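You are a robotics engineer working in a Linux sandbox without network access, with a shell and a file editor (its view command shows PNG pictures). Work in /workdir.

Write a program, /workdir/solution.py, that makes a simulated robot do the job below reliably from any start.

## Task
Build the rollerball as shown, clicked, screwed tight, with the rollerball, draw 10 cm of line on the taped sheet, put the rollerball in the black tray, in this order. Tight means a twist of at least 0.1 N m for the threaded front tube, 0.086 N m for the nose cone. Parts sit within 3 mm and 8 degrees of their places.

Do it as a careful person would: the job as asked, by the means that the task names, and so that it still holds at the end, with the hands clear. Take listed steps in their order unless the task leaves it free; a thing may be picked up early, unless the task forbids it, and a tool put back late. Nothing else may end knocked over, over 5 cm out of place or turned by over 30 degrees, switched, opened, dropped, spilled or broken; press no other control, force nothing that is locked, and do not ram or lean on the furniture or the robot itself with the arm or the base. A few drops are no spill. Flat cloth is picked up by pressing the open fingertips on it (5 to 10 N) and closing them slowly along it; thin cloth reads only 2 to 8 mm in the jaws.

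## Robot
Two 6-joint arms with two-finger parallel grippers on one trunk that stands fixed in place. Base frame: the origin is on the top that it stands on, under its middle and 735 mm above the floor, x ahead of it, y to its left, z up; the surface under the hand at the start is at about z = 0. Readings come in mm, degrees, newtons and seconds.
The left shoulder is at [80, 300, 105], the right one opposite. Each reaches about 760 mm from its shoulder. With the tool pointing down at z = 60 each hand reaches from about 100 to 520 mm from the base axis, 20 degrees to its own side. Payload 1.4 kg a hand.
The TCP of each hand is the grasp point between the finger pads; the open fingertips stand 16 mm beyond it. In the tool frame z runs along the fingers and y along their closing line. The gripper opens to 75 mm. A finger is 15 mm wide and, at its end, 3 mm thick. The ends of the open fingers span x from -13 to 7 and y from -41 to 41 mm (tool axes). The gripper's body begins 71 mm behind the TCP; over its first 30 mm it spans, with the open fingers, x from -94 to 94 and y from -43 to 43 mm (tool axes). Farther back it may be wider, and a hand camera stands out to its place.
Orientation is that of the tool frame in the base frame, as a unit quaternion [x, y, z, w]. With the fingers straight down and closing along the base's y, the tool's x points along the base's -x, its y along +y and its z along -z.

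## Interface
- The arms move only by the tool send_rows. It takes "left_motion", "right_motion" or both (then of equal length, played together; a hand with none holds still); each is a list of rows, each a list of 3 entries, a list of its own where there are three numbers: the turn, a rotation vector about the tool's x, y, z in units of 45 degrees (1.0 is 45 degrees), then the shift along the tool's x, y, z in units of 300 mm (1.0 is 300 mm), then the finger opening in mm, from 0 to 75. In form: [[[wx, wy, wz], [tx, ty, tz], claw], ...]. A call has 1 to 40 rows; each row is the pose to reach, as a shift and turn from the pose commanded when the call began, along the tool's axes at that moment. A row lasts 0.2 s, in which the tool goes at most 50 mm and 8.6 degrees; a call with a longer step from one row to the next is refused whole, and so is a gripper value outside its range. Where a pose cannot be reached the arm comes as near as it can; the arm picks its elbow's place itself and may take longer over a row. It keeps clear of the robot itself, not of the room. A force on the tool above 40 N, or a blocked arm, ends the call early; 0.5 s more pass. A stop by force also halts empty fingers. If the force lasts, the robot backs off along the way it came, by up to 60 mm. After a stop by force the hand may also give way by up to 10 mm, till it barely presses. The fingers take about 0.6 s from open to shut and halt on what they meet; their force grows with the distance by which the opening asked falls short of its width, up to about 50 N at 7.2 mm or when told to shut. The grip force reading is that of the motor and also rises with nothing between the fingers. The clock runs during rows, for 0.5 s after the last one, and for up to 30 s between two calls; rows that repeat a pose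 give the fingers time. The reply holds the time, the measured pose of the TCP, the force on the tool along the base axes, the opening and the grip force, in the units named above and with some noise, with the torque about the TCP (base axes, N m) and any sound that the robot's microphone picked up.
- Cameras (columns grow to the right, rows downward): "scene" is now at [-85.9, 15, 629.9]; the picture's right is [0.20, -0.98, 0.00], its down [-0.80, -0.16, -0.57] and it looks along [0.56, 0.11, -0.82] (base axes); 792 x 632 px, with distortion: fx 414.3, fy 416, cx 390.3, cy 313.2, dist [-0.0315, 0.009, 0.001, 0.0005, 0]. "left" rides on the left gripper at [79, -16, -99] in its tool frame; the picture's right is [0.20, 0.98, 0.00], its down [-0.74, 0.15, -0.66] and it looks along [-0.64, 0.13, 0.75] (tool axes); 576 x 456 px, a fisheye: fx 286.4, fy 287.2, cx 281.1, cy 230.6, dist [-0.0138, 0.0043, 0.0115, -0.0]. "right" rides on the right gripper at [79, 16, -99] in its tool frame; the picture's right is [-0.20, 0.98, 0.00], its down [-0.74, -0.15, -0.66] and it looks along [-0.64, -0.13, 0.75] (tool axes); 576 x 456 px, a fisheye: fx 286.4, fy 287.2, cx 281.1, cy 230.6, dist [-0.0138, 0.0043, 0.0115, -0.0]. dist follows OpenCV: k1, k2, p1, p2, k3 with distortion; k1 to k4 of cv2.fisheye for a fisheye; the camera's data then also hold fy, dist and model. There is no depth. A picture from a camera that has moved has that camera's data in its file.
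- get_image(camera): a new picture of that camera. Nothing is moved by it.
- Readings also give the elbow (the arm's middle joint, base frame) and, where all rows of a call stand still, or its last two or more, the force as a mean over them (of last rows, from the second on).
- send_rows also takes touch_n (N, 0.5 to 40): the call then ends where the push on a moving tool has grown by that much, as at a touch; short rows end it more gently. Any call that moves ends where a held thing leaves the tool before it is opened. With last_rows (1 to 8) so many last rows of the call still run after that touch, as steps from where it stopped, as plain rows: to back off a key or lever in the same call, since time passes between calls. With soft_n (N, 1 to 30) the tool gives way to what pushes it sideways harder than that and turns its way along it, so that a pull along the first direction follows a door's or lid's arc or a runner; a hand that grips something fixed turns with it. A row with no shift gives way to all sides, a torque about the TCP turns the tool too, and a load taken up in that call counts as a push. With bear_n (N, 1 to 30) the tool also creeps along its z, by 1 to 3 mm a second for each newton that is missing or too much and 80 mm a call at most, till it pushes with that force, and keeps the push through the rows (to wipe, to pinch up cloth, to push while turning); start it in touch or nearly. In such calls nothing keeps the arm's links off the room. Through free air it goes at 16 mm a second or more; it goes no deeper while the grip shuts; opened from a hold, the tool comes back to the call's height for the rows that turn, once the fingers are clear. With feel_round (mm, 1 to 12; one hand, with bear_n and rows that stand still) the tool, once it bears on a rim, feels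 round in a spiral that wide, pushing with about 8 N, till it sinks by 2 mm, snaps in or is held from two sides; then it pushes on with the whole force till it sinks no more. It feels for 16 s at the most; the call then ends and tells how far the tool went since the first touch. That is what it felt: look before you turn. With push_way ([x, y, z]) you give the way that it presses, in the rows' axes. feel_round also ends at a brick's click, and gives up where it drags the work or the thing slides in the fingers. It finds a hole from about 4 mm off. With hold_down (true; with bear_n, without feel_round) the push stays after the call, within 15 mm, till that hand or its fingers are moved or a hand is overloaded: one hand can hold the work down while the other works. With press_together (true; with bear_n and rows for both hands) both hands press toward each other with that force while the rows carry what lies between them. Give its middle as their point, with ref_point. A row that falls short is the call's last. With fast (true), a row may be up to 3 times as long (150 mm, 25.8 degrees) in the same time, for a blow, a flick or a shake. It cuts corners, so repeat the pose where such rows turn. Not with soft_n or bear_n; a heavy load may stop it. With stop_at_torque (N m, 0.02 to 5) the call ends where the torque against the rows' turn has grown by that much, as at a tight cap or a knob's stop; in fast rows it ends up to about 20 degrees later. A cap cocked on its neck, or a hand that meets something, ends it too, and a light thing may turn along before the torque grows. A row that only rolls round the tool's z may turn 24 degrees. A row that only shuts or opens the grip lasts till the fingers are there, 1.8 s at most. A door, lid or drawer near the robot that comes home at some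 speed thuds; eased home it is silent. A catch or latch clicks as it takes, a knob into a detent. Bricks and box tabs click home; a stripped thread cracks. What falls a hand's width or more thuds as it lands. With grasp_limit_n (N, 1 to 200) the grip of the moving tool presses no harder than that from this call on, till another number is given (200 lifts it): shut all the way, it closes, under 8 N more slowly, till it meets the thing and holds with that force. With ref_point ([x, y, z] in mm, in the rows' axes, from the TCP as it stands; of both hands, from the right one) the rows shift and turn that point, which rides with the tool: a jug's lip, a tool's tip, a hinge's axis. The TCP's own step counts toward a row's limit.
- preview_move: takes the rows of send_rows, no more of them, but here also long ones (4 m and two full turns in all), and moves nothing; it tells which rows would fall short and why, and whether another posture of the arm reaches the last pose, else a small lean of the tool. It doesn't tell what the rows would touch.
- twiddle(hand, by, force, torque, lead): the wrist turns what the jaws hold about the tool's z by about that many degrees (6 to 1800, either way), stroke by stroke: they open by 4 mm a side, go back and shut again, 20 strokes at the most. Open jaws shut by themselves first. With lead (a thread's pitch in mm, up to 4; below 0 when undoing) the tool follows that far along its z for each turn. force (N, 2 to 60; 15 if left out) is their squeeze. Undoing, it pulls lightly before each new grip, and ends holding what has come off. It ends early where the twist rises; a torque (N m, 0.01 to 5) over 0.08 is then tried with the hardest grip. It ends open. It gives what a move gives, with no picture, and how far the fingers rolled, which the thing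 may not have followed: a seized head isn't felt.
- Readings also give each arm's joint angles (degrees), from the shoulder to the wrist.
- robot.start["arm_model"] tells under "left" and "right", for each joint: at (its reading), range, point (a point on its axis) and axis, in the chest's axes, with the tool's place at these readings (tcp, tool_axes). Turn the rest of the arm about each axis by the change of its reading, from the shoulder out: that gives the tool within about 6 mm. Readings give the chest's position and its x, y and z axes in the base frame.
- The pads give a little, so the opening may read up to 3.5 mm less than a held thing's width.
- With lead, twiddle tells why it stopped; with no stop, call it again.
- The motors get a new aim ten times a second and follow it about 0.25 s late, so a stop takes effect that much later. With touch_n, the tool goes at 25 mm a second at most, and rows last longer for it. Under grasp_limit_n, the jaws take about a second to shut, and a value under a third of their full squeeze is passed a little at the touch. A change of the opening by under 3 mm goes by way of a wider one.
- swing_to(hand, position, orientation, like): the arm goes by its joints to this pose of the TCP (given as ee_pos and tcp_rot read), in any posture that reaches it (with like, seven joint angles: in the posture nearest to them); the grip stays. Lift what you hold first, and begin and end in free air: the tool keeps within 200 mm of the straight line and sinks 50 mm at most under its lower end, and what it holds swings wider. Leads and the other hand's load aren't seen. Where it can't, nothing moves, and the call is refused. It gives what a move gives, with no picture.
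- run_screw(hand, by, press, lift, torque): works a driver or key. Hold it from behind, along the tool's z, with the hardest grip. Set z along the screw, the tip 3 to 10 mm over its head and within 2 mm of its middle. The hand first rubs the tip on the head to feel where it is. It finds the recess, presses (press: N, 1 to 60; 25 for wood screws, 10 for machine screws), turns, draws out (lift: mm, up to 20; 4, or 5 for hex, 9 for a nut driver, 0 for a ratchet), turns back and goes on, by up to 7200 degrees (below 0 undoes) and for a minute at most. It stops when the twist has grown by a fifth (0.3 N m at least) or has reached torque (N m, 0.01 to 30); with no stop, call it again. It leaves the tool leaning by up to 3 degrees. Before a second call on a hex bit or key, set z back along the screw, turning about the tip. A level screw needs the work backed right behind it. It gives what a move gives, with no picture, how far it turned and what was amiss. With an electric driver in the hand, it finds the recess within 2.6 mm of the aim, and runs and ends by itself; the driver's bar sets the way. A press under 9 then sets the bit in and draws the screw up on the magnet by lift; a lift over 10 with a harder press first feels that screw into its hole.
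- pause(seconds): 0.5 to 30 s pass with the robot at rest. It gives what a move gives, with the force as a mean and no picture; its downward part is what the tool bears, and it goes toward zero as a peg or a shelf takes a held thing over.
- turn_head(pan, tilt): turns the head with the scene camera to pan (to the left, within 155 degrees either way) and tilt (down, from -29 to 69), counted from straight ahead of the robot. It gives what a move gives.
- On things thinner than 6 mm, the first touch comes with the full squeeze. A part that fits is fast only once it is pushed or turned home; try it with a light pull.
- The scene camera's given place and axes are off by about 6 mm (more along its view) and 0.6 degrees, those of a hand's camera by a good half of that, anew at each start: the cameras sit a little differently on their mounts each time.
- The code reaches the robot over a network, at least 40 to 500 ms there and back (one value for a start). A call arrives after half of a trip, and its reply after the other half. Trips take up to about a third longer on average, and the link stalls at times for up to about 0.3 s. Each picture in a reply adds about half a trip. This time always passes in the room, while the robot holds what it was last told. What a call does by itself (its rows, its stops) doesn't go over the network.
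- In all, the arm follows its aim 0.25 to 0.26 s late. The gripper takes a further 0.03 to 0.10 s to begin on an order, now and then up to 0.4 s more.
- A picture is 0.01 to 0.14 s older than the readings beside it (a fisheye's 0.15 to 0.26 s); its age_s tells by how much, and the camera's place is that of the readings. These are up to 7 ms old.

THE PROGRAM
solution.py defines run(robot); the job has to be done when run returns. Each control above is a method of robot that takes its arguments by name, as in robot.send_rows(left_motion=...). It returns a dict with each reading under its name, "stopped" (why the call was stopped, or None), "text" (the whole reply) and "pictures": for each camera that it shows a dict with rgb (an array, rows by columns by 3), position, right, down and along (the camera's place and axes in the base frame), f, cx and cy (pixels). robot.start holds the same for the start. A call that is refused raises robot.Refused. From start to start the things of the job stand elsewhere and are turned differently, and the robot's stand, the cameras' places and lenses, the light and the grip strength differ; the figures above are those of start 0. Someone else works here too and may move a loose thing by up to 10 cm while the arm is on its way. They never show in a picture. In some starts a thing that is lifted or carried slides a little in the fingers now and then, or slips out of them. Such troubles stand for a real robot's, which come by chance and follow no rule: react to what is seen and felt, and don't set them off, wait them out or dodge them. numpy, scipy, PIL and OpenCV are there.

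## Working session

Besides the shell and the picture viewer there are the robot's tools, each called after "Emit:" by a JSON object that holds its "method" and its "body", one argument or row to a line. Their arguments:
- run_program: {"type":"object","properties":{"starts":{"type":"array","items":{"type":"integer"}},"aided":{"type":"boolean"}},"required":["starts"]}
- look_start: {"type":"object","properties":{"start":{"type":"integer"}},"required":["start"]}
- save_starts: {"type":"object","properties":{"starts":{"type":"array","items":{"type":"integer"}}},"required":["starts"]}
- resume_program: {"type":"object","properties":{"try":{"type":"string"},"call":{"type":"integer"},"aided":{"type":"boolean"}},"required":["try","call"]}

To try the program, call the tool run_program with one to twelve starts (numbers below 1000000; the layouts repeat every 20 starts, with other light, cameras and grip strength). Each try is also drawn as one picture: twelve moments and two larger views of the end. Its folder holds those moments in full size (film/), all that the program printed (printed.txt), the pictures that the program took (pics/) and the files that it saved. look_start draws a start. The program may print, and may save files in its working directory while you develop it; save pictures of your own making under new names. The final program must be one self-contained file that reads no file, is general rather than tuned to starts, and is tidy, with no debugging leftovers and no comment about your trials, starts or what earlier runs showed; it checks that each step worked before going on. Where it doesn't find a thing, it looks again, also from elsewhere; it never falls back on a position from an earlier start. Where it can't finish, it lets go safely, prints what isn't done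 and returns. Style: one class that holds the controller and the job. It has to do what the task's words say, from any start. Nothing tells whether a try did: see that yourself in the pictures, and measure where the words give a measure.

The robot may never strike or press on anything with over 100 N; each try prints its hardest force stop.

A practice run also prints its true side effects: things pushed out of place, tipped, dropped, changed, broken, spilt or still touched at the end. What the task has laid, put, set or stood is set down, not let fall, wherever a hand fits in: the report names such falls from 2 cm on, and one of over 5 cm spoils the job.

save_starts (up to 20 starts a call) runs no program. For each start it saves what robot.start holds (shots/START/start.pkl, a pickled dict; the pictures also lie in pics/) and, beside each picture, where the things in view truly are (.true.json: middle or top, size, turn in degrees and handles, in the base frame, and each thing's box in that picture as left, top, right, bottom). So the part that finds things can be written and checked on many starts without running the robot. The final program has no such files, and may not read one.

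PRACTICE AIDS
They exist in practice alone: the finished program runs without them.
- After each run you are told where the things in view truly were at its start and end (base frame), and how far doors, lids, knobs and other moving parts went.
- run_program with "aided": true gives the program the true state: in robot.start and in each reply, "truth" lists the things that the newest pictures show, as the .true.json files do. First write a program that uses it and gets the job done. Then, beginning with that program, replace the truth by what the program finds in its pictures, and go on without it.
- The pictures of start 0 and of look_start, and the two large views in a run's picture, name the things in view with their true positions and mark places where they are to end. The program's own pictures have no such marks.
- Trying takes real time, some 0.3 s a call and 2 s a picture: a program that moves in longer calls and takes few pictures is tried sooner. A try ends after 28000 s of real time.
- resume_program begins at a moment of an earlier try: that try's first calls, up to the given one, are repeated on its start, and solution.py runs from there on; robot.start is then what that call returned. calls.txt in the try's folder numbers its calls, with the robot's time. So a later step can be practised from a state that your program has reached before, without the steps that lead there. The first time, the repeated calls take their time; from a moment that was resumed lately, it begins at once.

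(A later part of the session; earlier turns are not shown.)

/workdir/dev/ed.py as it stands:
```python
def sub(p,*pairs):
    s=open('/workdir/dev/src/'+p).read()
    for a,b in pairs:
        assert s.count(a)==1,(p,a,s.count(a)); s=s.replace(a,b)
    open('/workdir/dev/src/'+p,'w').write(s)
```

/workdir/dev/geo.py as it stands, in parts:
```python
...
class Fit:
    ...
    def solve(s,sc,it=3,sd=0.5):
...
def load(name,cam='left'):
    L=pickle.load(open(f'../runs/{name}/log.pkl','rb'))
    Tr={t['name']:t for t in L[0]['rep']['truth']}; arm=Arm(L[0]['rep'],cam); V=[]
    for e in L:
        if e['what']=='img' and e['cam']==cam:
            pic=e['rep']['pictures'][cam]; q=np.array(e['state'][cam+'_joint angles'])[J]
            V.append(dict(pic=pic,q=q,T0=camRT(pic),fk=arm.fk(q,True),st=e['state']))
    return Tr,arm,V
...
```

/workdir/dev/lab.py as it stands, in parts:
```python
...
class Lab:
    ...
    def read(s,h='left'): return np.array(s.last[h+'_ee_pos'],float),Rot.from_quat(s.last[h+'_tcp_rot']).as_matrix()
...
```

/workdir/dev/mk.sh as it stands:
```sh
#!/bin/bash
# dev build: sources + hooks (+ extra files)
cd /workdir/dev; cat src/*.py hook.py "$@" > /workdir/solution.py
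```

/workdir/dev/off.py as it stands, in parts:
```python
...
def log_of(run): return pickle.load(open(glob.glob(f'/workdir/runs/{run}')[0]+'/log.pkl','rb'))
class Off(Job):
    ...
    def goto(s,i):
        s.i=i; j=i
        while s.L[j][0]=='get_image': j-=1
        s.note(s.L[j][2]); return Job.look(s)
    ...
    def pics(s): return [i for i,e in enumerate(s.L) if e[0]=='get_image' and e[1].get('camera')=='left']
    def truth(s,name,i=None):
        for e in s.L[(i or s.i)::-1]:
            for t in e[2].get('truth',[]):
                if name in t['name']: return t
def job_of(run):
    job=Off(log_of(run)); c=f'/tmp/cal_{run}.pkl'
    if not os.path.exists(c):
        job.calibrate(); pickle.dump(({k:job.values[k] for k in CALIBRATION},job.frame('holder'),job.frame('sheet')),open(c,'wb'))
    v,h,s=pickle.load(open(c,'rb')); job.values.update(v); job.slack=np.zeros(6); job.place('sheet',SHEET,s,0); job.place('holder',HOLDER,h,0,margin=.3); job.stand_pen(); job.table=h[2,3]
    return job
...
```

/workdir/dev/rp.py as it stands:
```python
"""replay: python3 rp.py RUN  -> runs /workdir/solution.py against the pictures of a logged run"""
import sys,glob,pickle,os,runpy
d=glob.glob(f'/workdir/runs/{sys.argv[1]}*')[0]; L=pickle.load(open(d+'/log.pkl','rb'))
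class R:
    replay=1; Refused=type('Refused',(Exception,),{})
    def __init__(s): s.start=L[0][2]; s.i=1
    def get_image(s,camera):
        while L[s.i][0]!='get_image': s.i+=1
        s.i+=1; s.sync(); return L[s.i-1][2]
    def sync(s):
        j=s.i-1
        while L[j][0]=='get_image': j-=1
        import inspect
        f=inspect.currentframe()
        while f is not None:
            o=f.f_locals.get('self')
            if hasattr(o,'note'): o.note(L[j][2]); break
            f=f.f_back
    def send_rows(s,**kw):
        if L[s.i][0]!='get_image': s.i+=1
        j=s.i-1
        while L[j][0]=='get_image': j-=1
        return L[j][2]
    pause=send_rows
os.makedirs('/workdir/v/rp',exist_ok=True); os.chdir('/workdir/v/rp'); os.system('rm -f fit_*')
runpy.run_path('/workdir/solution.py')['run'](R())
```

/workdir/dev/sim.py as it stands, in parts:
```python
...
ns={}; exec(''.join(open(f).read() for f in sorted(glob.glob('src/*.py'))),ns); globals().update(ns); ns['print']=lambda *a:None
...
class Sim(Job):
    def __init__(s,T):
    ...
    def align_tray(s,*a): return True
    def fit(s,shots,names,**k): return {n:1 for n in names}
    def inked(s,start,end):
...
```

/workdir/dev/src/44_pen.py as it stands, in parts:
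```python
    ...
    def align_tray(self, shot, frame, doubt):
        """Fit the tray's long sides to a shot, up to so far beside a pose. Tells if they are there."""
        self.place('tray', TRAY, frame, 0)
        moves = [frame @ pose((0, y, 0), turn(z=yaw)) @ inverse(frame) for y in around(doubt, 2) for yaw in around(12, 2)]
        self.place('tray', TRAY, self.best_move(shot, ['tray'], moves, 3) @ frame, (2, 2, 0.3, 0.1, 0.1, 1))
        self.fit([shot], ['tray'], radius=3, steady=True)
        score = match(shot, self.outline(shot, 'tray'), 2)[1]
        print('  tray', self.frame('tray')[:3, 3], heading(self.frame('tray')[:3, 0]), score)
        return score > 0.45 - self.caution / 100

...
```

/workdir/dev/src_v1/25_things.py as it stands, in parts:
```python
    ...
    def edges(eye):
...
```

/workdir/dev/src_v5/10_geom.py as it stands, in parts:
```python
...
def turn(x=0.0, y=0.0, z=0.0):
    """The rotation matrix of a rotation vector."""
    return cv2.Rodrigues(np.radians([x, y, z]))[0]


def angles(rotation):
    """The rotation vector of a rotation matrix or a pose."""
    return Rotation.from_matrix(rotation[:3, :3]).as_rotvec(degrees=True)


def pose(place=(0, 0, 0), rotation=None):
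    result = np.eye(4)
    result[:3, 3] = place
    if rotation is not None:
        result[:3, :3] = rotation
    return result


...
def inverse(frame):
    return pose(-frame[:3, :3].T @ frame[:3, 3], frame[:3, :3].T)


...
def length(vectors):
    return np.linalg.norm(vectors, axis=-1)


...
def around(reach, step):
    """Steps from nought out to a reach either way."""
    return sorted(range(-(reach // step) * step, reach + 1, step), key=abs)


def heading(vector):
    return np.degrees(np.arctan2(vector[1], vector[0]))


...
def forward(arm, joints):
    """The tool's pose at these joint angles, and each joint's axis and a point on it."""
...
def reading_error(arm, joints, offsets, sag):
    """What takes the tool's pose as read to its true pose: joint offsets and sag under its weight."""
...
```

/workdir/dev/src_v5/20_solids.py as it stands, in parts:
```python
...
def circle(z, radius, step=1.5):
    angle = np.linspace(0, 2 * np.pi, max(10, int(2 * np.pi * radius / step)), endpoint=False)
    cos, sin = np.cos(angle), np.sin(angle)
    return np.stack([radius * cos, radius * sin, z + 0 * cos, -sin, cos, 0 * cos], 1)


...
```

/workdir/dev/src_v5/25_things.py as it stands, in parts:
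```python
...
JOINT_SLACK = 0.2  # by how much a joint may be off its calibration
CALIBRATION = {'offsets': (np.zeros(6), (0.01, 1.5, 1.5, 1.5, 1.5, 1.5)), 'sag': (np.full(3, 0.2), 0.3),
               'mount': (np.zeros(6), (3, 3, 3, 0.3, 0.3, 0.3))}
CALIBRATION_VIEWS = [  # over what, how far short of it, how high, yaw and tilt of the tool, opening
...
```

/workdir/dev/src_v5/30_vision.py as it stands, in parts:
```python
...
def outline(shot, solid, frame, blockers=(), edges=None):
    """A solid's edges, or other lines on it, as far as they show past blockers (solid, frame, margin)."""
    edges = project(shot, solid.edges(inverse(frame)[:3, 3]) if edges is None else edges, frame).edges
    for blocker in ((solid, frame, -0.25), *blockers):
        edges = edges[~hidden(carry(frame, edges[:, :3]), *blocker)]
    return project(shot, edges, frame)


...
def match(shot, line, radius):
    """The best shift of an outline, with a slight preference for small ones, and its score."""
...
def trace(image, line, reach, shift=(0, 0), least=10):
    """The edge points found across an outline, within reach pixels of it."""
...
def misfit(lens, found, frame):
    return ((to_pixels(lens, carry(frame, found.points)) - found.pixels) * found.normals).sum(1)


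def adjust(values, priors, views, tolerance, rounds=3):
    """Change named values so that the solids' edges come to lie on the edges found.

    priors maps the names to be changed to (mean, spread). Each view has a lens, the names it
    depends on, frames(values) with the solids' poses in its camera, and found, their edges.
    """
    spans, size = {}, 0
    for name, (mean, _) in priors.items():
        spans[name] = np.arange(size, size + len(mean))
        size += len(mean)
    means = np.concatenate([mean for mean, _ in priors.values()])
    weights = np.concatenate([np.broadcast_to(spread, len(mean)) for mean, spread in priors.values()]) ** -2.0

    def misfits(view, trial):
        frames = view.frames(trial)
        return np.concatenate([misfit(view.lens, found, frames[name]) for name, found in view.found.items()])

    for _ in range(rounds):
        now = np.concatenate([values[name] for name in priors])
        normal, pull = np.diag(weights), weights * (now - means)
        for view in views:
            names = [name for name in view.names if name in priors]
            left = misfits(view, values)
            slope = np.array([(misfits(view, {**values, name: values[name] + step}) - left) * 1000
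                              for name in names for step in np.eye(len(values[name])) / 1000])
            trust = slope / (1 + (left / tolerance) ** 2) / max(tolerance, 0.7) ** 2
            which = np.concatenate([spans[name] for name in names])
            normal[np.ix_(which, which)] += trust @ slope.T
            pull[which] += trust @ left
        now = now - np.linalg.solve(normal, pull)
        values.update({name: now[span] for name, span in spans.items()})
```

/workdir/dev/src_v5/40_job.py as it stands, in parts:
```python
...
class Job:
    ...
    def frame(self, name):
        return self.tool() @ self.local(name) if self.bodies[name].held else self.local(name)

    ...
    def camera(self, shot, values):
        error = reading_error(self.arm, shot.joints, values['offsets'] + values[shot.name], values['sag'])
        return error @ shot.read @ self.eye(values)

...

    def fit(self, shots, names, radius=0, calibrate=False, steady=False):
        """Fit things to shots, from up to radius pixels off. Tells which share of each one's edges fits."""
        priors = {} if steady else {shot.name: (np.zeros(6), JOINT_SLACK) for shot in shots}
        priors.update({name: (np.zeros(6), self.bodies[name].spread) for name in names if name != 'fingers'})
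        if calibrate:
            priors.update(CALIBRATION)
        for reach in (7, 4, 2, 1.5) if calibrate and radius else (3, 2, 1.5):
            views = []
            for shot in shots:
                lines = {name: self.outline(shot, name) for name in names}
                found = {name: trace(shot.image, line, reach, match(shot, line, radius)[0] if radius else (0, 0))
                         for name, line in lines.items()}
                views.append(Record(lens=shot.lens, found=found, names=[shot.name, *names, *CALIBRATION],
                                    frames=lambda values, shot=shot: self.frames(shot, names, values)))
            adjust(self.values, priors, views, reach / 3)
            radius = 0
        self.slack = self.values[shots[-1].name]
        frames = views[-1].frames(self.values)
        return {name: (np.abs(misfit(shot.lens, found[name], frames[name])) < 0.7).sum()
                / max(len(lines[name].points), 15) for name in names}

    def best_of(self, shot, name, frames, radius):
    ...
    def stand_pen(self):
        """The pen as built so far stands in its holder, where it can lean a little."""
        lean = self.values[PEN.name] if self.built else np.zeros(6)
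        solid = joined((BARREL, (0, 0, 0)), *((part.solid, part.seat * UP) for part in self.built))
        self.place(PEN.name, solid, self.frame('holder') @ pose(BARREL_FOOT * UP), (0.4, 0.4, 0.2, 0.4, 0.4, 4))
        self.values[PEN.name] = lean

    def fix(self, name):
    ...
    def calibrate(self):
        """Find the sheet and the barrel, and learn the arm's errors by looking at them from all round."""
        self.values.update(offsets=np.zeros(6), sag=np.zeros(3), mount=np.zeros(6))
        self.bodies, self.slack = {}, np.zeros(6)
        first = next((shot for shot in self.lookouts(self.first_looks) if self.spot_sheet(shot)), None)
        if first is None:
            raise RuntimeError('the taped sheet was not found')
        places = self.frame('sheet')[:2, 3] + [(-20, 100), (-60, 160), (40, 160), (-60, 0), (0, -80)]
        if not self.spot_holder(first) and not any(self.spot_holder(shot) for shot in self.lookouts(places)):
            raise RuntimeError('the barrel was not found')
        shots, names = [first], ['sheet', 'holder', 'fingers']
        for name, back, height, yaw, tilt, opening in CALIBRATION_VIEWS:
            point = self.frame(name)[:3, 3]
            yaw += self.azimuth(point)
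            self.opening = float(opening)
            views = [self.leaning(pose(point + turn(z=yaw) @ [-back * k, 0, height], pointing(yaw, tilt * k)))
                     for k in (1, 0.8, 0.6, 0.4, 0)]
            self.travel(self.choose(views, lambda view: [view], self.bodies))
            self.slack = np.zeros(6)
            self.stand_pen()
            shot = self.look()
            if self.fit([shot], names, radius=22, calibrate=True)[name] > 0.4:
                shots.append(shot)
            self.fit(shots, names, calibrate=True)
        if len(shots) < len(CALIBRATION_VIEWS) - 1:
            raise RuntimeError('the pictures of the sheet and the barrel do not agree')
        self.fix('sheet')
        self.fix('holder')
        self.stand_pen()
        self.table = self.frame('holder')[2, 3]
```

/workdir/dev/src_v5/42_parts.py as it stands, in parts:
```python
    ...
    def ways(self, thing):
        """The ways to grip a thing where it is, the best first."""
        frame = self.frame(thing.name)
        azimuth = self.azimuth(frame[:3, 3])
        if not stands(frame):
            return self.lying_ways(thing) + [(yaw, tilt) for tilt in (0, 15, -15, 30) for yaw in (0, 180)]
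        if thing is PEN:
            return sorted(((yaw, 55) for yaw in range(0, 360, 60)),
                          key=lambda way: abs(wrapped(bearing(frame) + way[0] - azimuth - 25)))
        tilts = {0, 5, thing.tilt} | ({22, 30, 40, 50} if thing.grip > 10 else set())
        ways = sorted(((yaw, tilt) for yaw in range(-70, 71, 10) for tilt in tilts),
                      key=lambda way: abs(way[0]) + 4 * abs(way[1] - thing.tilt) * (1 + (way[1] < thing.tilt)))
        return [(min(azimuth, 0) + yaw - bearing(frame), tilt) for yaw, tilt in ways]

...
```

```bash
cd /workdir/dev; cat > t36.py <<'E'
from off import *
import off
run=sys.argv[1]; job=job_of(run); P=job.pics(); job.built=PARTS[:6]; job.stand_pen()
for i in [p for p in P if int(sys.argv[2])<=p<=int(sys.argv[3])]:
    shot=job.goto(i); job.slack=np.zeros(6); job.values[shot.name]=job.slack; job.values[PEN.name]=np.zeros(6); job.bodies[PEN.name].spread=np.array([.4,.4,.2,3,3,4])
    for r in (20,): s=job.fit([shot],['sheet',PEN.name],radius=r)
    t=job.truth('rollerball',i)
    print(i,job.joints.round(),np.array(list(s.values())),job.slack.round(1),job.values[PEN.name].round(1),t['centre'],t['tilt'],t['yaw'],job.reply['left_contact_force'])
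E
timeout 500 python3 t36.py 036_start413 230 380; for r in 036_start512 036_start507 036_start402; do python3 - <<E
import pickle
L=pickle.load(open('/workdir/runs/$r/log.pkl','rb')); last=None; o=[]
for i,e in enumerate(L):
    for t in e[2].get('truth',[]):
        if t['name']=='rollerball' and t['tilt']<20 and t['tilt']!=last: o.append((i,t['tilt'])); last=t['tilt']
print('$r',o)
E
done
```

```text
230 [ 48.  -7. 110.  66.  91.   1.] [1.   0.57] [ 0.  -0.1 -0.  -0.   0.3 -0.2] [-0.   0.  -0.   0.   0.6 -1.8] [220.0, 110.0, 53.0] 0 -92.0 [-1.2, 0.8, 2.1]
235 [ -7.   2. 117.  53.  90.  -5.] [0. 0.] [0. 0. 0. 0. 0. 0.] [0. 0. 0. 0. 0. 0.] [220.0, 110.0, 54.0] 0 -90.0 [-0.1, 0.5, 0.9]
237 [ -8.   4. 119.  50.  90.  -6.] [0. 0.] [0. 0. 0. 0. 0. 0.] [0. 0. 0. 0. 0. 0.] [220.0, 110.0, 54.0] 0 -90.0 [0.6, -0.8, 1.6]
249 [48. -3. 90. 84. 91.  0.] [1.   0.59] [ 0.1  0.  -0.1 -0.1  0.2 -0.1] [-0.2 -0.1  0.   0.2  0.5  0.8] [220.0, 110.0, 54.0] 0 -90.0 [-0.1, -0.1, 0.9]
252 [48. -4. 94. 81. 91.  1.] [1.   0.56] [-0.   0.  -0.1 -0.1  0.2 -0. ] [-0.1 -0.1 -0.   0.1  0.2  0.8] [220.0, 110.0, 54.0] 0 -90.0 [0.7, -1.7, 0.7]
254 [ 49.  -4. 100.  76.  91.   1.] [0.98 0.57] [-0.1 -0.  -0.  -0.1  0.2 -0.1] [-0.2 -0.   0.   0.2  0.4 -0.4] [220.0, 110.0, 54.0] 0 -90.0 [0.6, -0.5, 0.7]
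258 [ 48.  -5. 100.  76.  91.   1.] [0.97 0.47] [ 0.  -0.1 -0.1 -0.1  0.2 -0.1] [ 0.2 -0.3  0.  -0.1  0.1  0.2] [220.0, 110.0, 54.0] 0 -90.0 [0.4, -0.1, -0.4]
263 [ 48.  -5. 104.  72.  91.   1.] [1.   0.58] [-0.  -0.2 -0.2  0.1  0.2 -0. ] [ 0.3 -0.2 -0.1  0.   0.1  0.2] [220.0, 110.0, 53.0] 0 -90.0 [1.0, -0.5, 9.7]
268 [  0.   2. 114.  55.  91.   1.] [0. 0.] [0. 0. 0. 0. 0. 0.] [0. 0. 0. 0. 0. 0.] [220.0, 110.0, 54.0] 0 -90.0 [0.0, -0.2, 0.8]
273 [  5.  10.  97.  75.  91. -30.] [0.58 0.84] [-0.2 -0.2  0.5  0.7 -0.4 -0.3] [ 1.1 -0.3 -0.   5.   3.  -0.1] [220.0, 110.0, 54.0] 0 -90.0 [-0.6, 0.0, 1.2]
277 [-3. 10. 98. 74. 91. 32.] [0. 0.] [0. 0. 0. 0. 0. 0.] [0. 0. 0. 0. 0. 0.] [220.0, 110.0, 54.0] 0 -90.0 [-0.3, -0.3, 1.3]
280 [34. 16. 68. 85. 92.  1.] [1. 0.] [-0.6 -0.5  0.1  0.5  0.4 -0.5] [0. 0. 0. 0. 0. 0.] [220.0, 110.0, 54.0] 0 -90.0 [-2.2, 1.3, -1.3]
282 [ 5.  6. 81. 86. 91.  2.] [1. 0.] [ 0.2  0.2  0.4  0.3  0.2 -0.3] [0. 0. 0. 0. 0. 0.] [220.0, 110.0, 54.0] 0 -90.0 [1.8, -0.3, 1.0]
284 [  6. -14. 100.  85.  91.   1.] [0.89 0.69] [-0.1 -0.5  0.1  0.8 -0.1 -0.3] [ 1.3 -0.4  0.   0.4  1.6 -3.2] [220.0, 110.0, 54.0] 0 -90.0 [1.6, -0.5, 1.4]
286 [24. 12. 75. 87. 91.  2.] [0.96 0.51] [-0.6 -0.5  0.1  0.6  0.1 -0.5] [ 0.2 -0.6  0.   0.7  0.4 -1.3] [220.0, 110.0, 54.0] 0 -90.0 [-1.9, 1.0, -1.2]
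288 [32. -5. 93. 85. 91.  2.] [1.   0.66] [-0.1 -0.5 -0.   0.4 -0.  -0.1] [ 0.6 -0.3  0.   0.3  0.5  0.5] [220.0, 110.0, 54.0] 0 -90.0 [0.9, -0.8, 0.9]
291 [ 24.  -2. 120.  63.  91. -28.] [0.87 0.73] [ 0.3 -0.5  0.2  0.6 -0.5 -0.2] [ 0.7 -0.2 -0.1  1.6  1.  -0.9] [220.0, 110.0, 54.0] 0 -90.0 [-0.3, -0.7, 0.1]
295 [ 13.  -2. 120.  63.  91.  31.] [0.87 0.78] [ 0.4 -0.   0.3  0.3 -0.3 -0.2] [ 0.3  0.  -0.   2.3  2.3 -4.2] [220.0, 110.0, 54.0] 0 -90.0 [0.8, 0.0, 1.1]
299 [ 24.  -2. 120.  63.  91. -27.] [0.89 0.73] [ 0.3 -0.5  0.2  0.5 -0.5 -0.3] [ 0.7 -0.4 -0.   1.5  1.1 -0.7] [220.0, 110.0, 54.0] 0 -90.0 [-0.3, -0.2, 0.7]
303 [ 12.  -2. 120.  63.  91.  31.] [0.8  0.77] [ 0.4 -0.   0.3  0.4 -0.3 -0.2] [ 0.4  0.  -0.   2.4  2.5 -3.1] [220.0, 110.0, 54.0] 0 -90.0 [-0.5, -0.2, 0.8]
308 [  27.  -14.  127.   68.   91. -116.] [0.99 0.  ] [ 0.6 -0.4  0.   0.2 -0.8 -0.4] [0. 0. 0. 0. 0. 0.] [220.0, 110.0, 54.0] 0 -90.0 [1.3, -0.9, 1.1]
311 [  27.  -16.  143.   50.   93. -117.] [0.88 0.  ] [ 0.8 -0.3  0.1  0.2 -0.6 -0.4] [0. 0. 0. 0. 0. 0.] [220.0, 110.0, 54.0] 0 -90.0 [-1.4, 0.9, -1.0]
321 [  28.  -20.  142.   52.   93. -116.] [0.97 0.  ] [ 0.6 -0.3  0.2  0.2 -0.6 -0.4] [0. 0. 0. 0. 0. 0.] [220.0, 110.0, 54.0] 0 -90.0 [-0.4, 0.0, -2.7]
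332 [ 77.  38.  91.  66. 124. -65.] [0.79 0.68] [-0.5  0.1 -0.2 -0.2  0.4 -0.3] [-0.7 -0.2 -0.  -1.1 -4.4 -2.7] [220.0, 110.0, 54.0] 0 -90.0 [-1.6, 2.9, 2.3]
350 [ 13. -34. 133.  48.  26. -52.] [0.44 0.44] [-0.3  0.1 -0.3 -0.7  0.1 -0.3] [-0.5  0.3  0.1 -0.2  0.2  0.1] [220.0, 110.0, 54.0] 0 -90.0 [1.2, -0.1, 1.1]
352 [ 12. -34. 136.  48.  26. -54.] [0.39 0.45] [-0.1 -0.  -0.2 -0.6 -0.1 -0.3] [-0.2  0.3  0.2 -0.   0.1 -3.6] [220.0, 110.0, 54.0] 0 -90.0 [0.5, -0.4, 1.2]
358 [ 15. -35. 136.  46.  30. -50.] [0.45 0.49] [-0.2  0.  -0.3 -0.7  0.1 -0.3] [-0.4  0.4  0.1  0.1  0.1 -6.1] [220.0, 110.0, 54.0] 0 -90.0 [1.8, 1.0, 0.7]
361 [ 18. -34. 134.  46.  33. -49.] [0.33 0.48] [-0.2  0.2 -0.4 -0.7  0.1 -0.3] [-1.1  0.4 -0.   0.1  0.8 -9.3] [220.0, 110.0, 54.0] 0 -90.0 [-0.6, 0.0, -1.8]
365 [ 17. -34. 134.  46.  30. -49.] [0.42 0.52] [-0.2  0.1 -0.3 -0.7  0.  -0.3] [-0.8  0.4  0.1 -0.   0.6 -7.8] [220.0, 110.0, 54.0] 0 -90.0 [-1.6, -0.1, -0.9]
377 [ 17. -34. 142.  37.  30. -48.] [0.2  0.41] [-0.3 -0.3 -0.7 -0.5  0.  -0.1] [  0.2   0.5   0.    1.9   0.1 -10.3] [219.0, 109.0, 54.0] 3 -90.0 [0.4, 0.9, 9.6]
036_start512 [(0, 0), (52, 1), (59, 0), (81, 1), (83, 0), (113, 1), (114, 0), (136, 1), (138, 0), (139, 1), (143, 0), (164, 1), (166, 0), (175, 1), (176, 0), (180, 1), (181, 0), (187, 1), (188, 0), (239, 1), (241, 0), (267, 1), (271, 0), (287, 1), (288, 0), (334, 1), (335, 0)]
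036_start507 [(0, 0), (50, 1), (51, 2), (54, 0), (56, 1), (58, 0), (84, 1), (85, 0), (123, 1), (126, 0), (153, 1), (154, 0), (155, 1), (158, 0), (164, 1), (166, 0), (169, 1), (170, 0), (174, 1), (176, 0), (180, 1), (182, 0), (185, 2), (186, 1), (187, 0), (190, 1), (192, 0), (195, 1), (196, 0), (200, 1), (204, 0), (225, 1), (226, 0), (227, 1), (229, 0), (262, 1), (264, 0), (289, 2), (290, 1), (292, 0), (304, 1), (306, 0), (309, 1), (311, 0), (314, 1), (316, 0), (320, 1), (322, 0), (325, 1), (327, 0), (330, 1), (331, 0), (334, 1), (339, 0), (340, 1), (343, 0)]
036_start402 [(0, 0), (54, 1), (55, 0), (56, 1), (62, 0), (89, 1), (90, 0), (119, 1), (120, 0), (121, 1), (125, 0), (151, 1), (152, 0), (161, 1), (163, 0), (167, 1), (169, 0), (172, 1), (174, 0), (177, 1), (179, 0), (183, 2), (184, 1), (185, 0), (188, 1), (190, 0), (196, 2), (197, 0), (202, 1), (206, 0), (229, 1), (230, 0), (232, 1), (233, 0), (311, 1), (312, 0), (316, 1), (318, 0), (323, 1), (324, 0), (331, 1), (332, 0), (337, 1), (339, 0), (343, 1), (345, 0), (349, 1), (351, 0), (354, 1), (356, 0), (357, 1), (359, 0), (369, 1)]
```

```bash
cd /workdir/dev; cat > t39.py <<'E'
from off import *
import off
run=sys.argv[1]; job=job_of(run); P=job.pics(); job.built=[]; 
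def show(t): print(t,job.values['offsets'].round(1),job.values['sag'].round(2),job.values['mount'].round(1),job.frame('holder')[:3,3].round(1),round(heading(job.frame('holder')[:3,0]),1))
show('before')
for n in('sheet','holder'): job.bodies[n].spread=np.array((30,30,1.5,.01,.01,10))
shots=[]
for i in P[:10]+[230,280,284,291,295,308,332]:
    job.slack=np.zeros(6); s=job.goto(i); r=job.fit([s],['sheet','holder'],radius=10) if 0 else None; shots.append(s); print(i,job.joints.round())
for k in range(2): job.fit(shots,['sheet','holder'],radius=12,calibrate=True); show('all')
for s in shots: print(job.values[s.name].round(1))
job.fix('sheet'); job.fix('holder'); job.built=PARTS[:6]; job.stand_pen()
for i in (350,361):
    job.slack=np.zeros(6); s=job.goto(i); print(job.fit([s],['sheet',PEN.name],radius=12),job.slack)
    im=s.image.copy()
    job.values[s.name]=np.zeros(6); job.values[PEN.name]=np.zeros(6)
    im=cv2.resize(s.image[...,::-1].astype(np.uint8),None,fx=2,fy=2)
    for n in('sheet',PEN.name,'holder'):
        for u in job.outline(s,n).pixels: cv2.circle(im,tuple(np.int32(u*2+.5)),1,(0,0,255),-1)
    cv2.imwrite('/workdir/v/a.png',im[::-1,::-1])
E
timeout 550 python3 t39.py 036_start413
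```

```text
before [ 0.   0.9 -1.7 -1.4 -1.1 -1.1] [-0.01  0.21  0.13] [ 2.5 -7.6  6.4  0.4  0.1  0.1] [229.2 109.4   0.8] 3.0
3 [42.  1. 86. 85. 90. -0.]
5 [58. 26. 67. 84. 91. -0.]
7 [ 64.  24.  79.  79.  91. -70.]
9 [ 76.  29.  79.  82. 115. -71.]
12 [56. 24. 73. 84. 92. 70.]
14 [ 56. -16. 112.  73. 102.  40.]
16 [40. -0. 96. 85. 92. 62.]
19 [ 57.   1.  96.  85.  91. -60.]
21 [48.  6. 91. 86. 91. -1.]
23 [48. -2. 89. 84. 91.  2.]
230 [ 48.  -7. 110.  66.  91.   1.]
280 [34. 16. 68. 85. 92.  1.]
284 [  6. -14. 100.  85.  91.   1.]
291 [ 24.  -2. 120.  63.  91. -28.]
295 [ 13.  -2. 120.  63.  91.  31.]
308 [  27.  -14.  127.   68.   91. -116.]
332 [ 77.  38.  91.  66. 124. -65.]
all [-0.  -0.5 -0.8 -2.  -1.7 -4.7] [0.29 0.13 0.14] [ 2.8 -7.   6.8  0.5  0.   0.2] [229.4 110.1   0.6] -0.6
all [-0.  -0.5 -0.8 -2.  -1.7 -4.7] [0.29 0.13 0.14] [ 2.8 -7.   6.8  0.5  0.   0.2] [229.4 110.1   0.6] -0.6
[ 0.2  0.1 -0.   0.1  0.1  0.1]
[ 0.1 -0.1  0.1  0.1  0.1  0. ]
[-0.1 -0.  -0.   0.1  0.1  0. ]
[-0.2  0.2 -0.  -0.1  0.   0. ]
[ 0.  -0.1  0.1 -0.1  0.1 -0.1]
[-0.1  0.2  0.1 -0.  -0.1 -0.1]
[ 0.1 -0.  -0.1  0.   0.1  0.1]
[-0.   0.1  0.1 -0.   0.   0.2]
[ 0.1  0.1  0.1 -0.1  0.   0.1]
[0.  0.1 0.1 0.  0.  0.1]
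[-0.   0.1  0.1 -0.  -0.  -0.1]
[-0.  -0.1 -0.1  0.  -0.1 -0. ]
[-0.  -0.1 -0.2  0.1 -0.2  0.1]
[ 0.1 -0.  -0.  -0.1 -0.1 -0.1]
[-0.1 -0.2 -0.2  0.2 -0.1 -0.1]
[ 0.1 -0.1 -0.1 -0.1  0.  -0.1]
[-0.1  0.1  0.1 -0.1 -0.1 -0.2]
{'sheet': np.float64(1.0), 'rollerball': np.float64(0.6651884700665188)} [-0.11 -0.13 -0.03  0.07  0.18 -0.04]
{'sheet': np.float64(1.0), 'rollerball': np.float64(0.6637781629116117)} [-0.05 -0.04 -0.09  0.12  0.29 -0.07]
```

```bash
cd /workdir/dev; cat > t40.py <<'E'
import sim,sys,numpy as np
from sim import *
from sim import ns
np.set_printoptions(precision=2,suppress=True,linewidth=200)
class S2(Sim):
    def look(s): s.J=getattr(s,'J',[])+[s.joints.copy()]; return Record(name=0)
def jac(arm,j):
    def f(p):
        T=reading_error(arm,j,np.r_[0,p[:5]]+p[12:18],p[5:8])@forward(arm,j)[0]; T=inverse(pose(p[8:11],turn(z=p[11])))@T
        return np.r_[T[:3,3],angles(T@inverse(forward(arm,j)[0]))]
    return np.array([(f(e*1e-3)-f(e*0))*1e3 for e in np.eye(18)]).T
def post(arm,J,prior):
    N=np.diag(1/np.r_[[prior]*5,[.3]*3,30,30,1.5,10]**2)
    for j in J:
        A=jac(arm,j); C=A[:,12:]@A[:,12:].T*.04+np.diag([.4,.4,.4,.12,.12,.12])**2; N=N+A[:,:12].T@np.linalg.inv(C)@A[:,:12]
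    return np.linalg.inv(N)
base=list(CALIBRATION_VIEWS)
variants=eval(open('var.txt').read())
for name,V in variants.items():
    ns['CALIBRATION_VIEWS'][:]=V
    for n in (13,0,19,10):
        s=S2.__new__(S2); 
        try: Sim.__init__(s,truth(n))
        except RuntimeError as e: print(name,n,e); continue
        J=s.J[:len(V)+1]; C=post(s.arm,J,2.5)
        E=[np.sqrt(np.diag((A:=jac(s.arm,np.array(j,float))[:,:12])@C@A.T)) for j in([13,-34,133,48,26,-52],[0,2,114,55,91,1],[20,30,90,70,120,-70])]
        print(name,n,np.sqrt(np.diag(C))[:5],[(round(length(e[:3]),1),round(length(e[3:]),1)) for e in E],'j4',np.array(J)[:,4].round(),'j0',np.array(J)[:,0].round(),s.worst)
E
cat > var.txt <<'E'
{'base':base,
 'A':[base[0],base[1],('sheet',0,130,-90,-45,25),base[3],('sheet',0,130,85,-45,50),*base[4:]],
}
E
timeout 550 python3 t40.py | sed 's/np.float64//g;s/  */ /g'
```

```text
base 13 [0.41 0.74 0.32 0.08 0.21] [((1.8), (0.4)), ((1.6), (0.2)), ((1.6), (0.2))] j4 [ 90. 90. 90. 114. 90. 101. 90. 90. 90. 90.] j0 [42. 61. 65. 78. 58. 57. 41. 59. 50. 50.] {}
base 0 [0.38 0.72 0.31 0.08 0.18] [((1.5), (0.4)), ((1.3), (0.2)), ((1.3), (0.2))] j4 [ 90. 90. 90. 114. 90. 113. 90. 90. 90. 90.] j0 [42. 50. 54. 67. 47. 54. 25. 43. 34. 34.] {}
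base 19 [0.41 0.65 0.28 0.07 0.15] [((1.5), (0.4)), ((0.9), (0.2)), ((1.9), (0.3))] j4 [ 90. 90. 90. 113. 90. 114. 90. 90. 90. 90.] j0 [ 42. 18. 23. 43. 13. 10. -26. -6. -16. -16.] {}
base 10 [0.38 0.7 0.3 0.08 0.17] [((1.5), (0.4)), ((1.1), (0.2)), ((1.4), (0.2))] j4 [ 90. 90. 90. 114. 90. 114. 90. 90. 90. 90.] j0 [42. 44. 48. 63. 40. 47. 14. 33. 23. 23.] {}
A 13 [0.38 0.68 0.29 0.07 0.15] [((1.7), (0.4)), ((1.3), (0.2)), ((1.3), (0.2))] j4 [ 90. 90. 90. 132. 90. 48. 101. 90. 90. 90. 90.] j0 [42. 61. 65. 83. 58. 39. 57. 41. 59. 50. 50.] {}
A 0 [0.37 0.66 0.28 0.07 0.14] [((1.5), (0.3)), ((1.1), (0.2)), ((1.1), (0.2))] j4 [ 90. 90. 90. 131. 90. 48. 113. 90. 90. 90. 90.] j0 [42. 50. 54. 73. 47. 28. 54. 25. 43. 34. 34.] {}
A 19 [0.41 0.48 0.24 0.07 0.13] [((1.4), (0.3)), ((0.8), (0.2)), ((1.7), (0.3))] j4 [ 90. 90. 90. 127. 90. 53. 114. 90. 90. 90. 90.] j0 [ 42. 18. 23. 50. 13. -13. 10. -26. -6. -16. -16.] {}
A 10 [0.37 0.6 0.27 0.07 0.14] [((1.4), (0.3)), ((1.0), (0.2)), ((1.2), (0.2))] j4 [ 90. 90. 90. 130. 90. 50. 114. 90. 90. 90. 90.] j0 [42. 44. 48. 69. 40. 20. 47. 14. 33. 23. 23.] {}
```

```bash
cd /workdir/dev; cat > t41.py <<'E'
from off import *
import off
run=sys.argv[1]; job=Off(log_of(run)); S=[]
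fit=job.fit
def show(t): print(t,job.values['offsets'].round(1),job.values['sag'].round(2),job.values['mount'].round(1),job.frame('sheet')[:3,3].round(1),round(heading(job.frame('sheet')[:3,0]),1),job.values['sheet'].round(1))
def f2(shots,names,**k):
    r=fit(shots,names,**k); S[:]=shots
    if len(shots)>1: show(len(shots))
    else: print('   ',{n:round(float(v),2) for n,v in r.items()})
    return r
job.fit=f2; job.fix=lambda n:None
job.calibrate()
for s in S: print(job.values[s.name].round(1))
for k in range(3): fit(S,['sheet','holder','fingers'],calibrate=True); show('again')
E
timeout 550 python3 t41.py 036_start413
```

```text
    {'sheet': 1.0, 'fingers': 0.94}
    {'holder': 0.77}
    {'sheet': 1.0, 'holder': 0.92, 'fingers': 0.95}
2 [-0.  -0.  -1.3 -1.4 -0.8 -1. ] [0.25 0.09 0.23] [ 2.5 -7.5  6.2  0.5  0.   0. ] [249.3 -24.5  -0.2] 3.5 [-1.2 -7.7 -0.2  0.  -0.  -2.5]
    {'sheet': 1.0, 'holder': 0.92, 'fingers': 0.91}
3 [-0.  -0.5  0.7 -2.4 -1.1 -1. ] [-0.06  0.2   0.15] [ 2.7 -7.6  6.3  0.4 -0.   0.1] [245.6 -20.2   0.9] 3.1 [-4.4 -3.1  0.9  0.   0.  -2.9]
    {'sheet': 1.0, 'holder': 0.94, 'fingers': 0.97}
4 [-0.  -0.8 -0.  -2.  -2.  -3.3] [0.16 0.22 0.19] [ 2.5 -7.5  6.3  0.5  0.1  0.1] [247.1 -21.2   1.2] 0.9 [-3.  -4.2  1.2  0.   0.  -5.1]
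    {'sheet': 1.0, 'holder': 0.88, 'fingers': 0.94}
5 [-0.  -0.6 -2.  -1.8 -1.4 -4.2] [0.56 0.19 0.25] [ 2.5 -7.5  6.3  0.4  0.   0.1] [250.2 -28.1   0.1] 0.1 [ -0.6 -11.4   0.1  -0.    0.   -5.9]
    {'sheet': 1.0, 'holder': 0.85, 'fingers': 0.88}
6 [ 0.  -0.4 -0.7 -1.3 -1.2 -1. ] [0.27 0.27 0.2 ] [ 2.6 -7.6  6.3  0.4  0.   0.1] [255.8 -20.1   0.3] 3.3 [ 5.7 -4.   0.3 -0.   0.  -2.7]
    {'sheet': 1.0, 'holder': 0.9, 'fingers': 0.84}
7 [ 0.   0.9 -1.1 -1.8 -1.4 -0.9] [-0.05  0.19  0.21] [ 2.5 -7.6  6.3  0.4  0.   0.1] [258.7 -25.6   0.4] 3.3 [ 8.1 -9.8  0.4 -0.   0.  -2.7]
    {'sheet': 1.0, 'holder': 0.82, 'fingers': 0.97}
8 [ 0.  -1.2  0.1 -2.7 -0.7  0.6] [0.39 0.29 0.3 ] [ 2.5 -7.6  6.3  0.4  0.1  0.1] [259.9 -17.    0.6] 4.6 [10.1 -1.3  0.6 -0.   0.  -1.4]
    {'sheet': 1.0, 'holder': 0.89, 'fingers': 0.94}
9 [-0.  -0.3 -0.9 -1.9 -1.5 -2.2] [0.34 0.25 0.39] [ 2.5 -7.6  6.4  0.4  0.1  0.1] [254.7 -23.3  -0.1] 2.0 [ 4.3 -7.1 -0.1 -0.   0.  -4. ]
    {'sheet': 1.0, 'holder': 0.87, 'fingers': 0.99}
10 [ 0.   0.9 -1.7 -1.4 -1.1 -1.1] [-0.01  0.21  0.13] [ 2.5 -7.6  6.4  0.4  0.1  0.1] [256.4 -24.3   0.3] 3.2 [ 5.9 -8.3  0.3 -0.   0.  -2.8]
[-0.  -0.3 -0.   0.1  0.2 -0.2]
[ 0.5 -0.2  0.3  0.4 -0.6  0.2]
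[ 0.4  0.3  0.7  0.6 -0.3  0.1]
[-0.4  0.1 -0.2 -0.2  0.4 -0. ]
[-0.3 -0.1 -0.1 -0.2  0.4 -0. ]
[-0.2  0.6 -0.1 -0.3  0.3 -0.1]
[ 0.  -0.4 -0.1  0.2 -0.3 -0.1]
[ 0.   0.2 -0.3 -0.4 -0.3  0.1]
[-0.  -0.1 -0.2 -0.1  0.   0. ]
[-0.  -0.1 -0.1 -0.1  0.2 -0. ]
again [-0.  -0.4 -0.9 -1.7 -1.6 -3.4] [0.3  0.22 0.25] [ 2.5 -7.6  6.4  0.4  0.1  0.1] [251.3 -23.7   0.4] 0.9 [ 0.9 -7.1  0.4 -0.   0.  -5.1]
again [-0.  -0.4 -0.9 -1.7 -1.6 -3.4] [0.29 0.21 0.24] [ 2.5 -7.6  6.4  0.4  0.1  0.1] [251.3 -23.8   0.4] 0.9 [ 0.9 -7.2  0.4 -0.   0.  -5.1]
again [-0.  -0.4 -0.9 -1.7 -1.6 -3.4] [0.29 0.21 0.24] [ 2.5 -7.6  6.4  0.4  0.1  0.1] [251.3 -23.8   0.4] 0.9 [ 0.9 -7.2  0.4 -0.   0.  -5.1]
```

```bash
cd /workdir/dev; python3 - <<'E'
from ed import sub
sub('40_job.py',('''    def fit(self, shots, names, radius=0, calibrate=False, steady=False):
        """Fit things to shots, from up to radius pixels off. Tells which share of each one's edges fits."""
        priors = {} if steady else {shot.name: (np.zeros(6), JOINT_SLACK) for shot in shots}
        priors.update({name: (np.zeros(6), self.bodies[name].spread) for name in names if name != 'fingers'})
        if calibrate:
            priors.update(CALIBRATION)
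        for reach in (7, 4, 2, 1.5) if calibrate and radius else (3, 2, 1.5):
            views = []
            for shot in shots:
                lines = {name: self.outline(shot, name) for name in names}
                found = {name: trace(shot.image, line, reach, match(shot, line, radius)[0] if radius else (0, 0))
                         for name, line in lines.items()}
                views.append(Record(lens=shot.lens, found=found, names=[shot.name, *names, *CALIBRATION],
                                    frames=lambda values, shot=shot: self.frames(shot, names, values)))
            adjust(self.values, priors, views, reach / 3)
            radius = 0
        self.slack = self.values[shots[-1].name]
        frames = views[-1].frames(self.values)
        return {name: (np.abs(misfit(shot.lens, found[name], frames[name])) < 0.7).sum()
                / max(len(lines[name].points), 15) for name in names}
''','''    def solve(self, shots, tolerance, calibrate=False, steady=False):
        """Move things, and unless it is steady the arm, until they agree with the edges traced in shots."""
        priors = {} if steady else {shot.name: (np.zeros(6), JOINT_SLACK) for shot in shots}
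        priors.update({name: (np.zeros(6), self.bodies[name].spread) for name in shots[-1].found if name != 'fingers'})
        if calibrate:
            priors.update(CALIBRATION)
        adjust(self.values, priors, shots, self.frames, tolerance)
        self.slack = self.values[shots[-1].name]

    def fit(self, shots, names, radius=0, calibrate=False, steady=False):
        """Fit things to shots, from up to radius pixels off. Tells which share of each one's edges fits."""
        for reach in (7, 4, 2, 1.5) if calibrate else (3, 2, 1.5):
            for shot in shots:
                lines = {name: self.outline(shot, name) for name in names}
                shot.found = {name: trace(shot.image, line, reach, match(shot, line, radius)[0] if radius else (0, 0))
                              for name, line in lines.items()}
            self.solve(shots, reach / 3, calibrate, steady)
            radius = 0
        frames = self.frames(shot, names, self.values)
        return {name: (np.abs(misfit(shot.lens, shot.found[name], frames[name])) < 0.7).sum()
                / max(len(lines[name].points), 15) for name in names}
'''),
('''        shots, names = [first], ['sheet', 'holder', 'fingers']
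''','''        shots, names = [first], ['sheet', 'holder', 'fingers']
        self.fit(shots, names, radius=8, calibrate=True)
'''),
('''            self.fit(shots, names, calibrate=True)
        if len''','''            for tolerance in (8, 2, 0.5):
                self.solve(shots, tolerance, calibrate=True)
        if len'''))
sub('30_vision.py',('''def adjust(values, priors, views, tolerance, rounds=3):
    """Change named values so that the solids' edges come to lie on the edges found.

    priors maps the names to be changed to (mean, spread). Each view has a lens, the names it
    depends on, frames(values) with the solids' poses in its camera, and found, their edges.
    """''','''def adjust(values, priors, shots, frames_of, tolerance, rounds=3):
    """Change named values so that the solids' edges come to lie on the edges found in shots.

    priors maps the names to be changed to (mean, spread). frames_of(shot, names, values) gives
    the solids' poses in a shot's camera.
    """'''),
('''    def misfits(view, trial):
        frames = view.frames(trial)
        return np.concatenate([misfit(view.lens, found, frames[name]) for name, found in view.found.items()])
''','''    def misfits(shot, trial):
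        frames = frames_of(shot, shot.found, trial)
        return np.concatenate([misfit(shot.lens, found, frames[name]) for name, found in shot.found.items()])
'''),
('''        for view in views:
            names = [name for name in view.names if name in priors]
            left = misfits(view, values)
            slope = np.array([(misfits(view, {''','''        for shot in shots:
            names = [name for name in (shot.name, *shot.found, *CALIBRATION) if name in priors]
            left = misfits(shot, values)
            slope = np.array([(misfits(shot, {'''))
sub('25_things.py',("(0.01, 1.5, 1.5, 1.5, 1.5, 1.5)","(0.01, 2, 2, 2.5, 2.5, 2.5)"),("(3, 3, 3, 0.3, 0.3, 0.3)","(4, 4, 4, 0.3, 0.3, 0.3)"))
E
cat > t41.py <<'E'
from off import *
import time
for run in sys.argv[1:]:
    job=Off(log_of(run)); S=[]; solve=job.solve; t0=time.process_time(); sh=[]; fit=job.fit
    def f2(shots,*a,**k): S[:]=shots; solve(shots,*a,**k)
    def f3(shots,names,**k): r=fit(shots,names,**k); sh.append(min(r.values())); return r
    job.solve=f2; job.fit=f3; job.fix=lambda n:None
    job.calibrate(); B=job.truth('rollerball',20)['centre']; a=job.values['offsets'].copy()
    sl=np.array([job.values[s.name] for s in S]); job.solve(S,.5,calibrate=True)
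    print(run,len(S),a[1:].round(1),job.values['sag'].round(2),(job.frame('holder')[:2,3]-B[:2]).round(),round((heading(job.frame('sheet')[:3,0])+90)%180-90,1),'slack',sl.std(0).round(2),'d',np.abs(job.values['offsets']-a).max().round(2),'min',round(min(sh),2),round(time.process_time()-t0),flush=True)
E
cd /workdir/runs; R=$(ls -d 036_* 033_*); cd ../dev; (timeout 570 python3 t41.py $(echo $R | tr ' ' '\n' | head -12) > /tmp/a.txt &  timeout 570 python3 t41.py $(echo $R | tr ' ' '\n' | tail -12) > /tmp/b.txt; wait); cat /tmp/a.txt /tmp/b.txt | sed 's/  */ /g'
```

```text
033_start402 10 [-0.1 -1.4 -3.5 -0.9 1.1] [0.2 0.22 0.21] [18. -2.] -0.9 slack [0.07 0.1 0.08 0.04 0.11 0.1 ] d 0.0 min 0.86 15
033_start404 10 [-0.5 -0.7 0.4 2.8 1.2] [0.19 0.18 0.25] [2. 5.] 0.4 slack [0.09 0.07 0.06 0.07 0.09 0.09] d 0.01 min 0.55 14
033_start407 10 [-0.3 0.1 0.6 0.8 2.5] [0.22 0.27 0.19] [-1. -2.] 0.1 slack [0.13 0.11 0.1 0.06 0.11 0.12] d 0.01 min 0.74 14
033_start409 10 [ 0.2 -1. -0.5 -0.8 -3.5] [0.08 0.16 0.25] [ 4. -0.] -0.5 slack [0.08 0.08 0.05 0.08 0.09 0.09] d 0.0 min 0.81 14
033_start410 10 [-0. -0.9 -0.2 0.9 -3.8] [0.13 0.17 0.2 ] [5. 4.] 0.2 slack [0.09 0.09 0.05 0.06 0.07 0.08] d 0.0 min 0.84 14
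033_start411 10 [-0.3 0. 5.2 1.2 0. ] [0.26 0.26 0.39] [-21. 2.] -0.2 slack [0.09 0.1 0.08 0.09 0.11 0.08] d 0.01 min 0.83 13
033_start413 10 [-0.1 -1. -2. -1.5 -4.9] [0.2 0.19 0.23] [10. 0.] -0.7 slack [0.09 0.09 0.07 0.06 0.07 0.11] d 0.0 min 0.78 14
033_start414 10 [ 0.3 -0.2 2.4 -0.5 -0.8] [0.18 0.22 0.28] [-10. -1.] -0.7 slack [0.13 0.1 0.1 0.08 0.08 0.09] d 0.0 min 0.77 14
033_start415 10 [-0.2 -1.2 -3.2 1.3 1.1] [0.16 0.21 0.2 ] [18. 2.] -0.1 slack [0.08 0.09 0.07 0.05 0.1 0.07] d 0.01 min 0.85 15
033_start416 10 [-0.3 -0.6 -0.9 2.4 -1.4] [0.19 0.27 0.21] [7. 6.] 0.4 slack [0.08 0.08 0.07 0.04 0.1 0.11] d 0.01 min 0.79 14
033_start417 10 [-0.2 -0.8 -0.6 0.3 -2.5] [0.16 0.24 0.18] [4. 2.] -0.2 slack [0.08 0.09 0.07 0.05 0.07 0.09] d 0.0 min 0.74 14
033_start419 10 [-0.3 -0.6 -0.3 -1.3 -2.6] [0.1 0.22 0.26] [ 3. -0.] -0.3 slack [0.08 0.09 0.08 0.08 0.11 0.09] d 0.0 min 0.4 15
036_start402 10 [-0.3 -1.3 -3.4 -0.9 1.1] [0.25 0.22 0.24] [18. -2.] -0.9 slack [0.07 0.09 0.07 0.04 0.1 0.11] d 0.0 min 0.86 15
036_start404 10 [-0.5 -0.8 0.4 2.8 1.4] [0.2 0.21 0.24] [2. 5.] 0.4 slack [0.1 0.08 0.07 0.09 0.1 0.08] d 0.01 min 0.84 14
036_start409 10 [ 0.2 -1. -0.4 -0.8 -3.4] [0.09 0.16 0.26] [ 4. -0.] -0.5 slack [0.07 0.09 0.05 0.07 0.1 0.09] d 0.0 min 0.85 14
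036_start413 10 [-0.2 -0.9 -2. -1.5 -4.7] [0.22 0.18 0.24] [9. 1.] -0.5 slack [0.1 0.11 0.06 0.08 0.08 0.12] d 0.0 min 0.77 14
036_start500 10 [-0.4 -0.1 1.7 -1.4 1.9] [0.23 0.24 0.26] [-7. -5.] -0.7 slack [0.1 0.11 0.09 0.07 0.08 0.11] d 0.01 min 0.82 14
036_start501 10 [-0.2 -0.9 -1.5 0.6 2.6] [0.2 0.22 0.22] [11. -1.] -0.1 slack [0.08 0.09 0.07 0.05 0.06 0.08] d 0.0 min 0.86 13
036_start507 10 [-0.3 0.1 0.5 0.8 2.6] [0.21 0.28 0.21] [-1. -2.] 0.1 slack [0.1 0.13 0.1 0.08 0.11 0.12] d 0.0 min 0.75 13
036_start510 10 [ 0.4 -0.9 -0.4 1. -3.8] [0.04 0.18 0.2 ] [5. 3.] 0.3 slack [0.1 0.09 0.06 0.07 0.1 0.1 ] d 0.0 min 0.83 13
036_start512 10 [-0.6 -0.3 0.1 3.3 0.2] [0.22 0.2 0.21] [3. 7.] 0.8 slack [0.11 0.1 0.1 0.08 0.13 0.07] d 0.01 min 0.75 14
036_start516 10 [ 0.5 -1.1 -0.8 2.4 -1.5] [0.08 0.25 0.22] [8. 5.] 0.3 slack [0.09 0.11 0.09 0.06 0.11 0.1 ] d 0.0 min 0.84 14
036_start518 10 [-0.7 -0.5 -2.6 -0.2 2.1] [0.19 0.22 0.25] [12. -1.] -0.5 slack [0.09 0.07 0.07 0.05 0.08 0.08] d 0.0 min 0.86 14
036_start519 10 [-0.5 -0.7 -0.2 -1.4 -2.8] [0.22 0.19 0.26] [ 3. -1.] -0.5 slack [0.08 0.09 0.07 0.08 0.12 0.11] d 0.0 min 0.74 14
```

```bash
cd /workdir/dev; rm -f /tmp/cal_*; python3 - <<'E'
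from ed import sub
sub('40_job.py',('''        lean = self.values[PEN.name] if self.built else np.zeros(6)
''',''),('''        self.values[PEN.name] = lean
''',''))
sub('42_parts.py',('''            return sorted(((yaw, 55) for yaw in range(0, 360, 60)),''','''            return sorted(((yaw, tilt) for yaw in range(0, 360, 60) for tilt in (55, 45)),'''))
sub('44_pen.py',("around(12, 2)]","around(12, 2)]"))
E
sed -i 's/    def fit(s,shots,names,\*\*k): return {n:1 for n in names}/&\n    def solve(s,*a,**k): pass/' sim.py
(timeout 550 python3 sim.py "range(10)" > /tmp/a.txt 2>&1 & timeout 550 python3 sim.py "range(10,20)" > /tmp/b.txt 2>&1; wait); cat /tmp/a.txt /tmp/b.txt | sed 's/boardlooks. traylooks. overboard. //' | cut -c1-260
```

```text
0 ight.pick#4t13 pitch120 {}
1 fill.pick#25t30 band.pick#19t5 pitch120 {}
2 ight.pick#4t13 band.pick#15t5 cone.pick#3t12 pitch120 {}
3 ight.pick#2t13 pitch120 {}
4 fill.pick#63t40 band.pick#7t10 tube.pick#2t12 pitch120 {}
5 ight.pick#2t13 ring.pick#1t10 cone.pick#4t12 pitch120 {}
6 alib.calibrate#1 pitch120 {}
7 alib.calibrate#2 band.pick#34t0r-1 ball.pick#1t45 ball.lay#0r-4 pitch120 {}
8 alib.calibrate#2 ball.pick#1t45 ball.lay#0r-4 pitch120 {}
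9 band.pick#3t10 tube.pick#2t12 ring.pick#5t10 cone.pick#4t12 pitch120 {}
10 ight.pick#1t13 pitch120 ball.put_away#0r-4 {}
11 fill.pick#13t22 band.pick#1t10 tube.pick#1t12 ring.pick#5t10 cone.pick#4t12 pitch120 {}
12 alib.calibrate#2 fill.pick#48t40 fill.put_on#4 ball.pick#1t45 ball.lay#2r-4 pitch120 {}
13 alib.calibrate#2 fill.pick#35t5 cone.pick#3t0 cone.put_on#4 ball.pick#1t45 ball.lay#2r-4 pitch120 {}
14 pitch120 {}
15 band.pick#11t5 pitch120 {}
16 alib.calibrate#1 pitch120 {}
17 pitch120 {}
18 fill.pick#9t22 tube.pick#2t12 pitch120 {}
19 ball.stroke#1t172 pitch120 {}
```

```bash
cd /workdir/dev; ./mk.sh; timeout 500 python3 rp.py 036_start500 2>&1 | grep -v "held\|valley" | tail -30 | cut -c1-170
```

```text
Trouble: the hand did not get to its place.
NOTE recover ink refill c 37 fit 20 
NOTE  -> [346. 391.  66.] S ([349.0, 393.0, 68.0], 0, -120.0)
Trouble: the hand did not get to its place.
NOTE recover ink refill c 44 fit 20 
NOTE  -> [346. 391.  66.] S ([349.0, 393.0, 68.0], 0, -120.0)
Trouble: the hand did not get to its place.
NOTE recover ink refill c 51 fit 20 
NOTE  -> [346. 391.  66.] S ([349.0, 393.0, 68.0], 0, -120.0)
Trouble: the hand did not get to its place.
NOTE recover ink refill c 58 fit 20 
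NOTE  -> [346. 391.  66.] S ([349.0, 393.0, 68.0], 0, -120.0)
Trouble: the hand did not get to its place.
Not done: fitting the ink refill, fitting the brass weight, fitting the red band, fitting the threaded front tube, fitting the black grip sleeve, fitting the white ring, 
calls 67 pics 14 t 78.5 cpu 20 real 20
```

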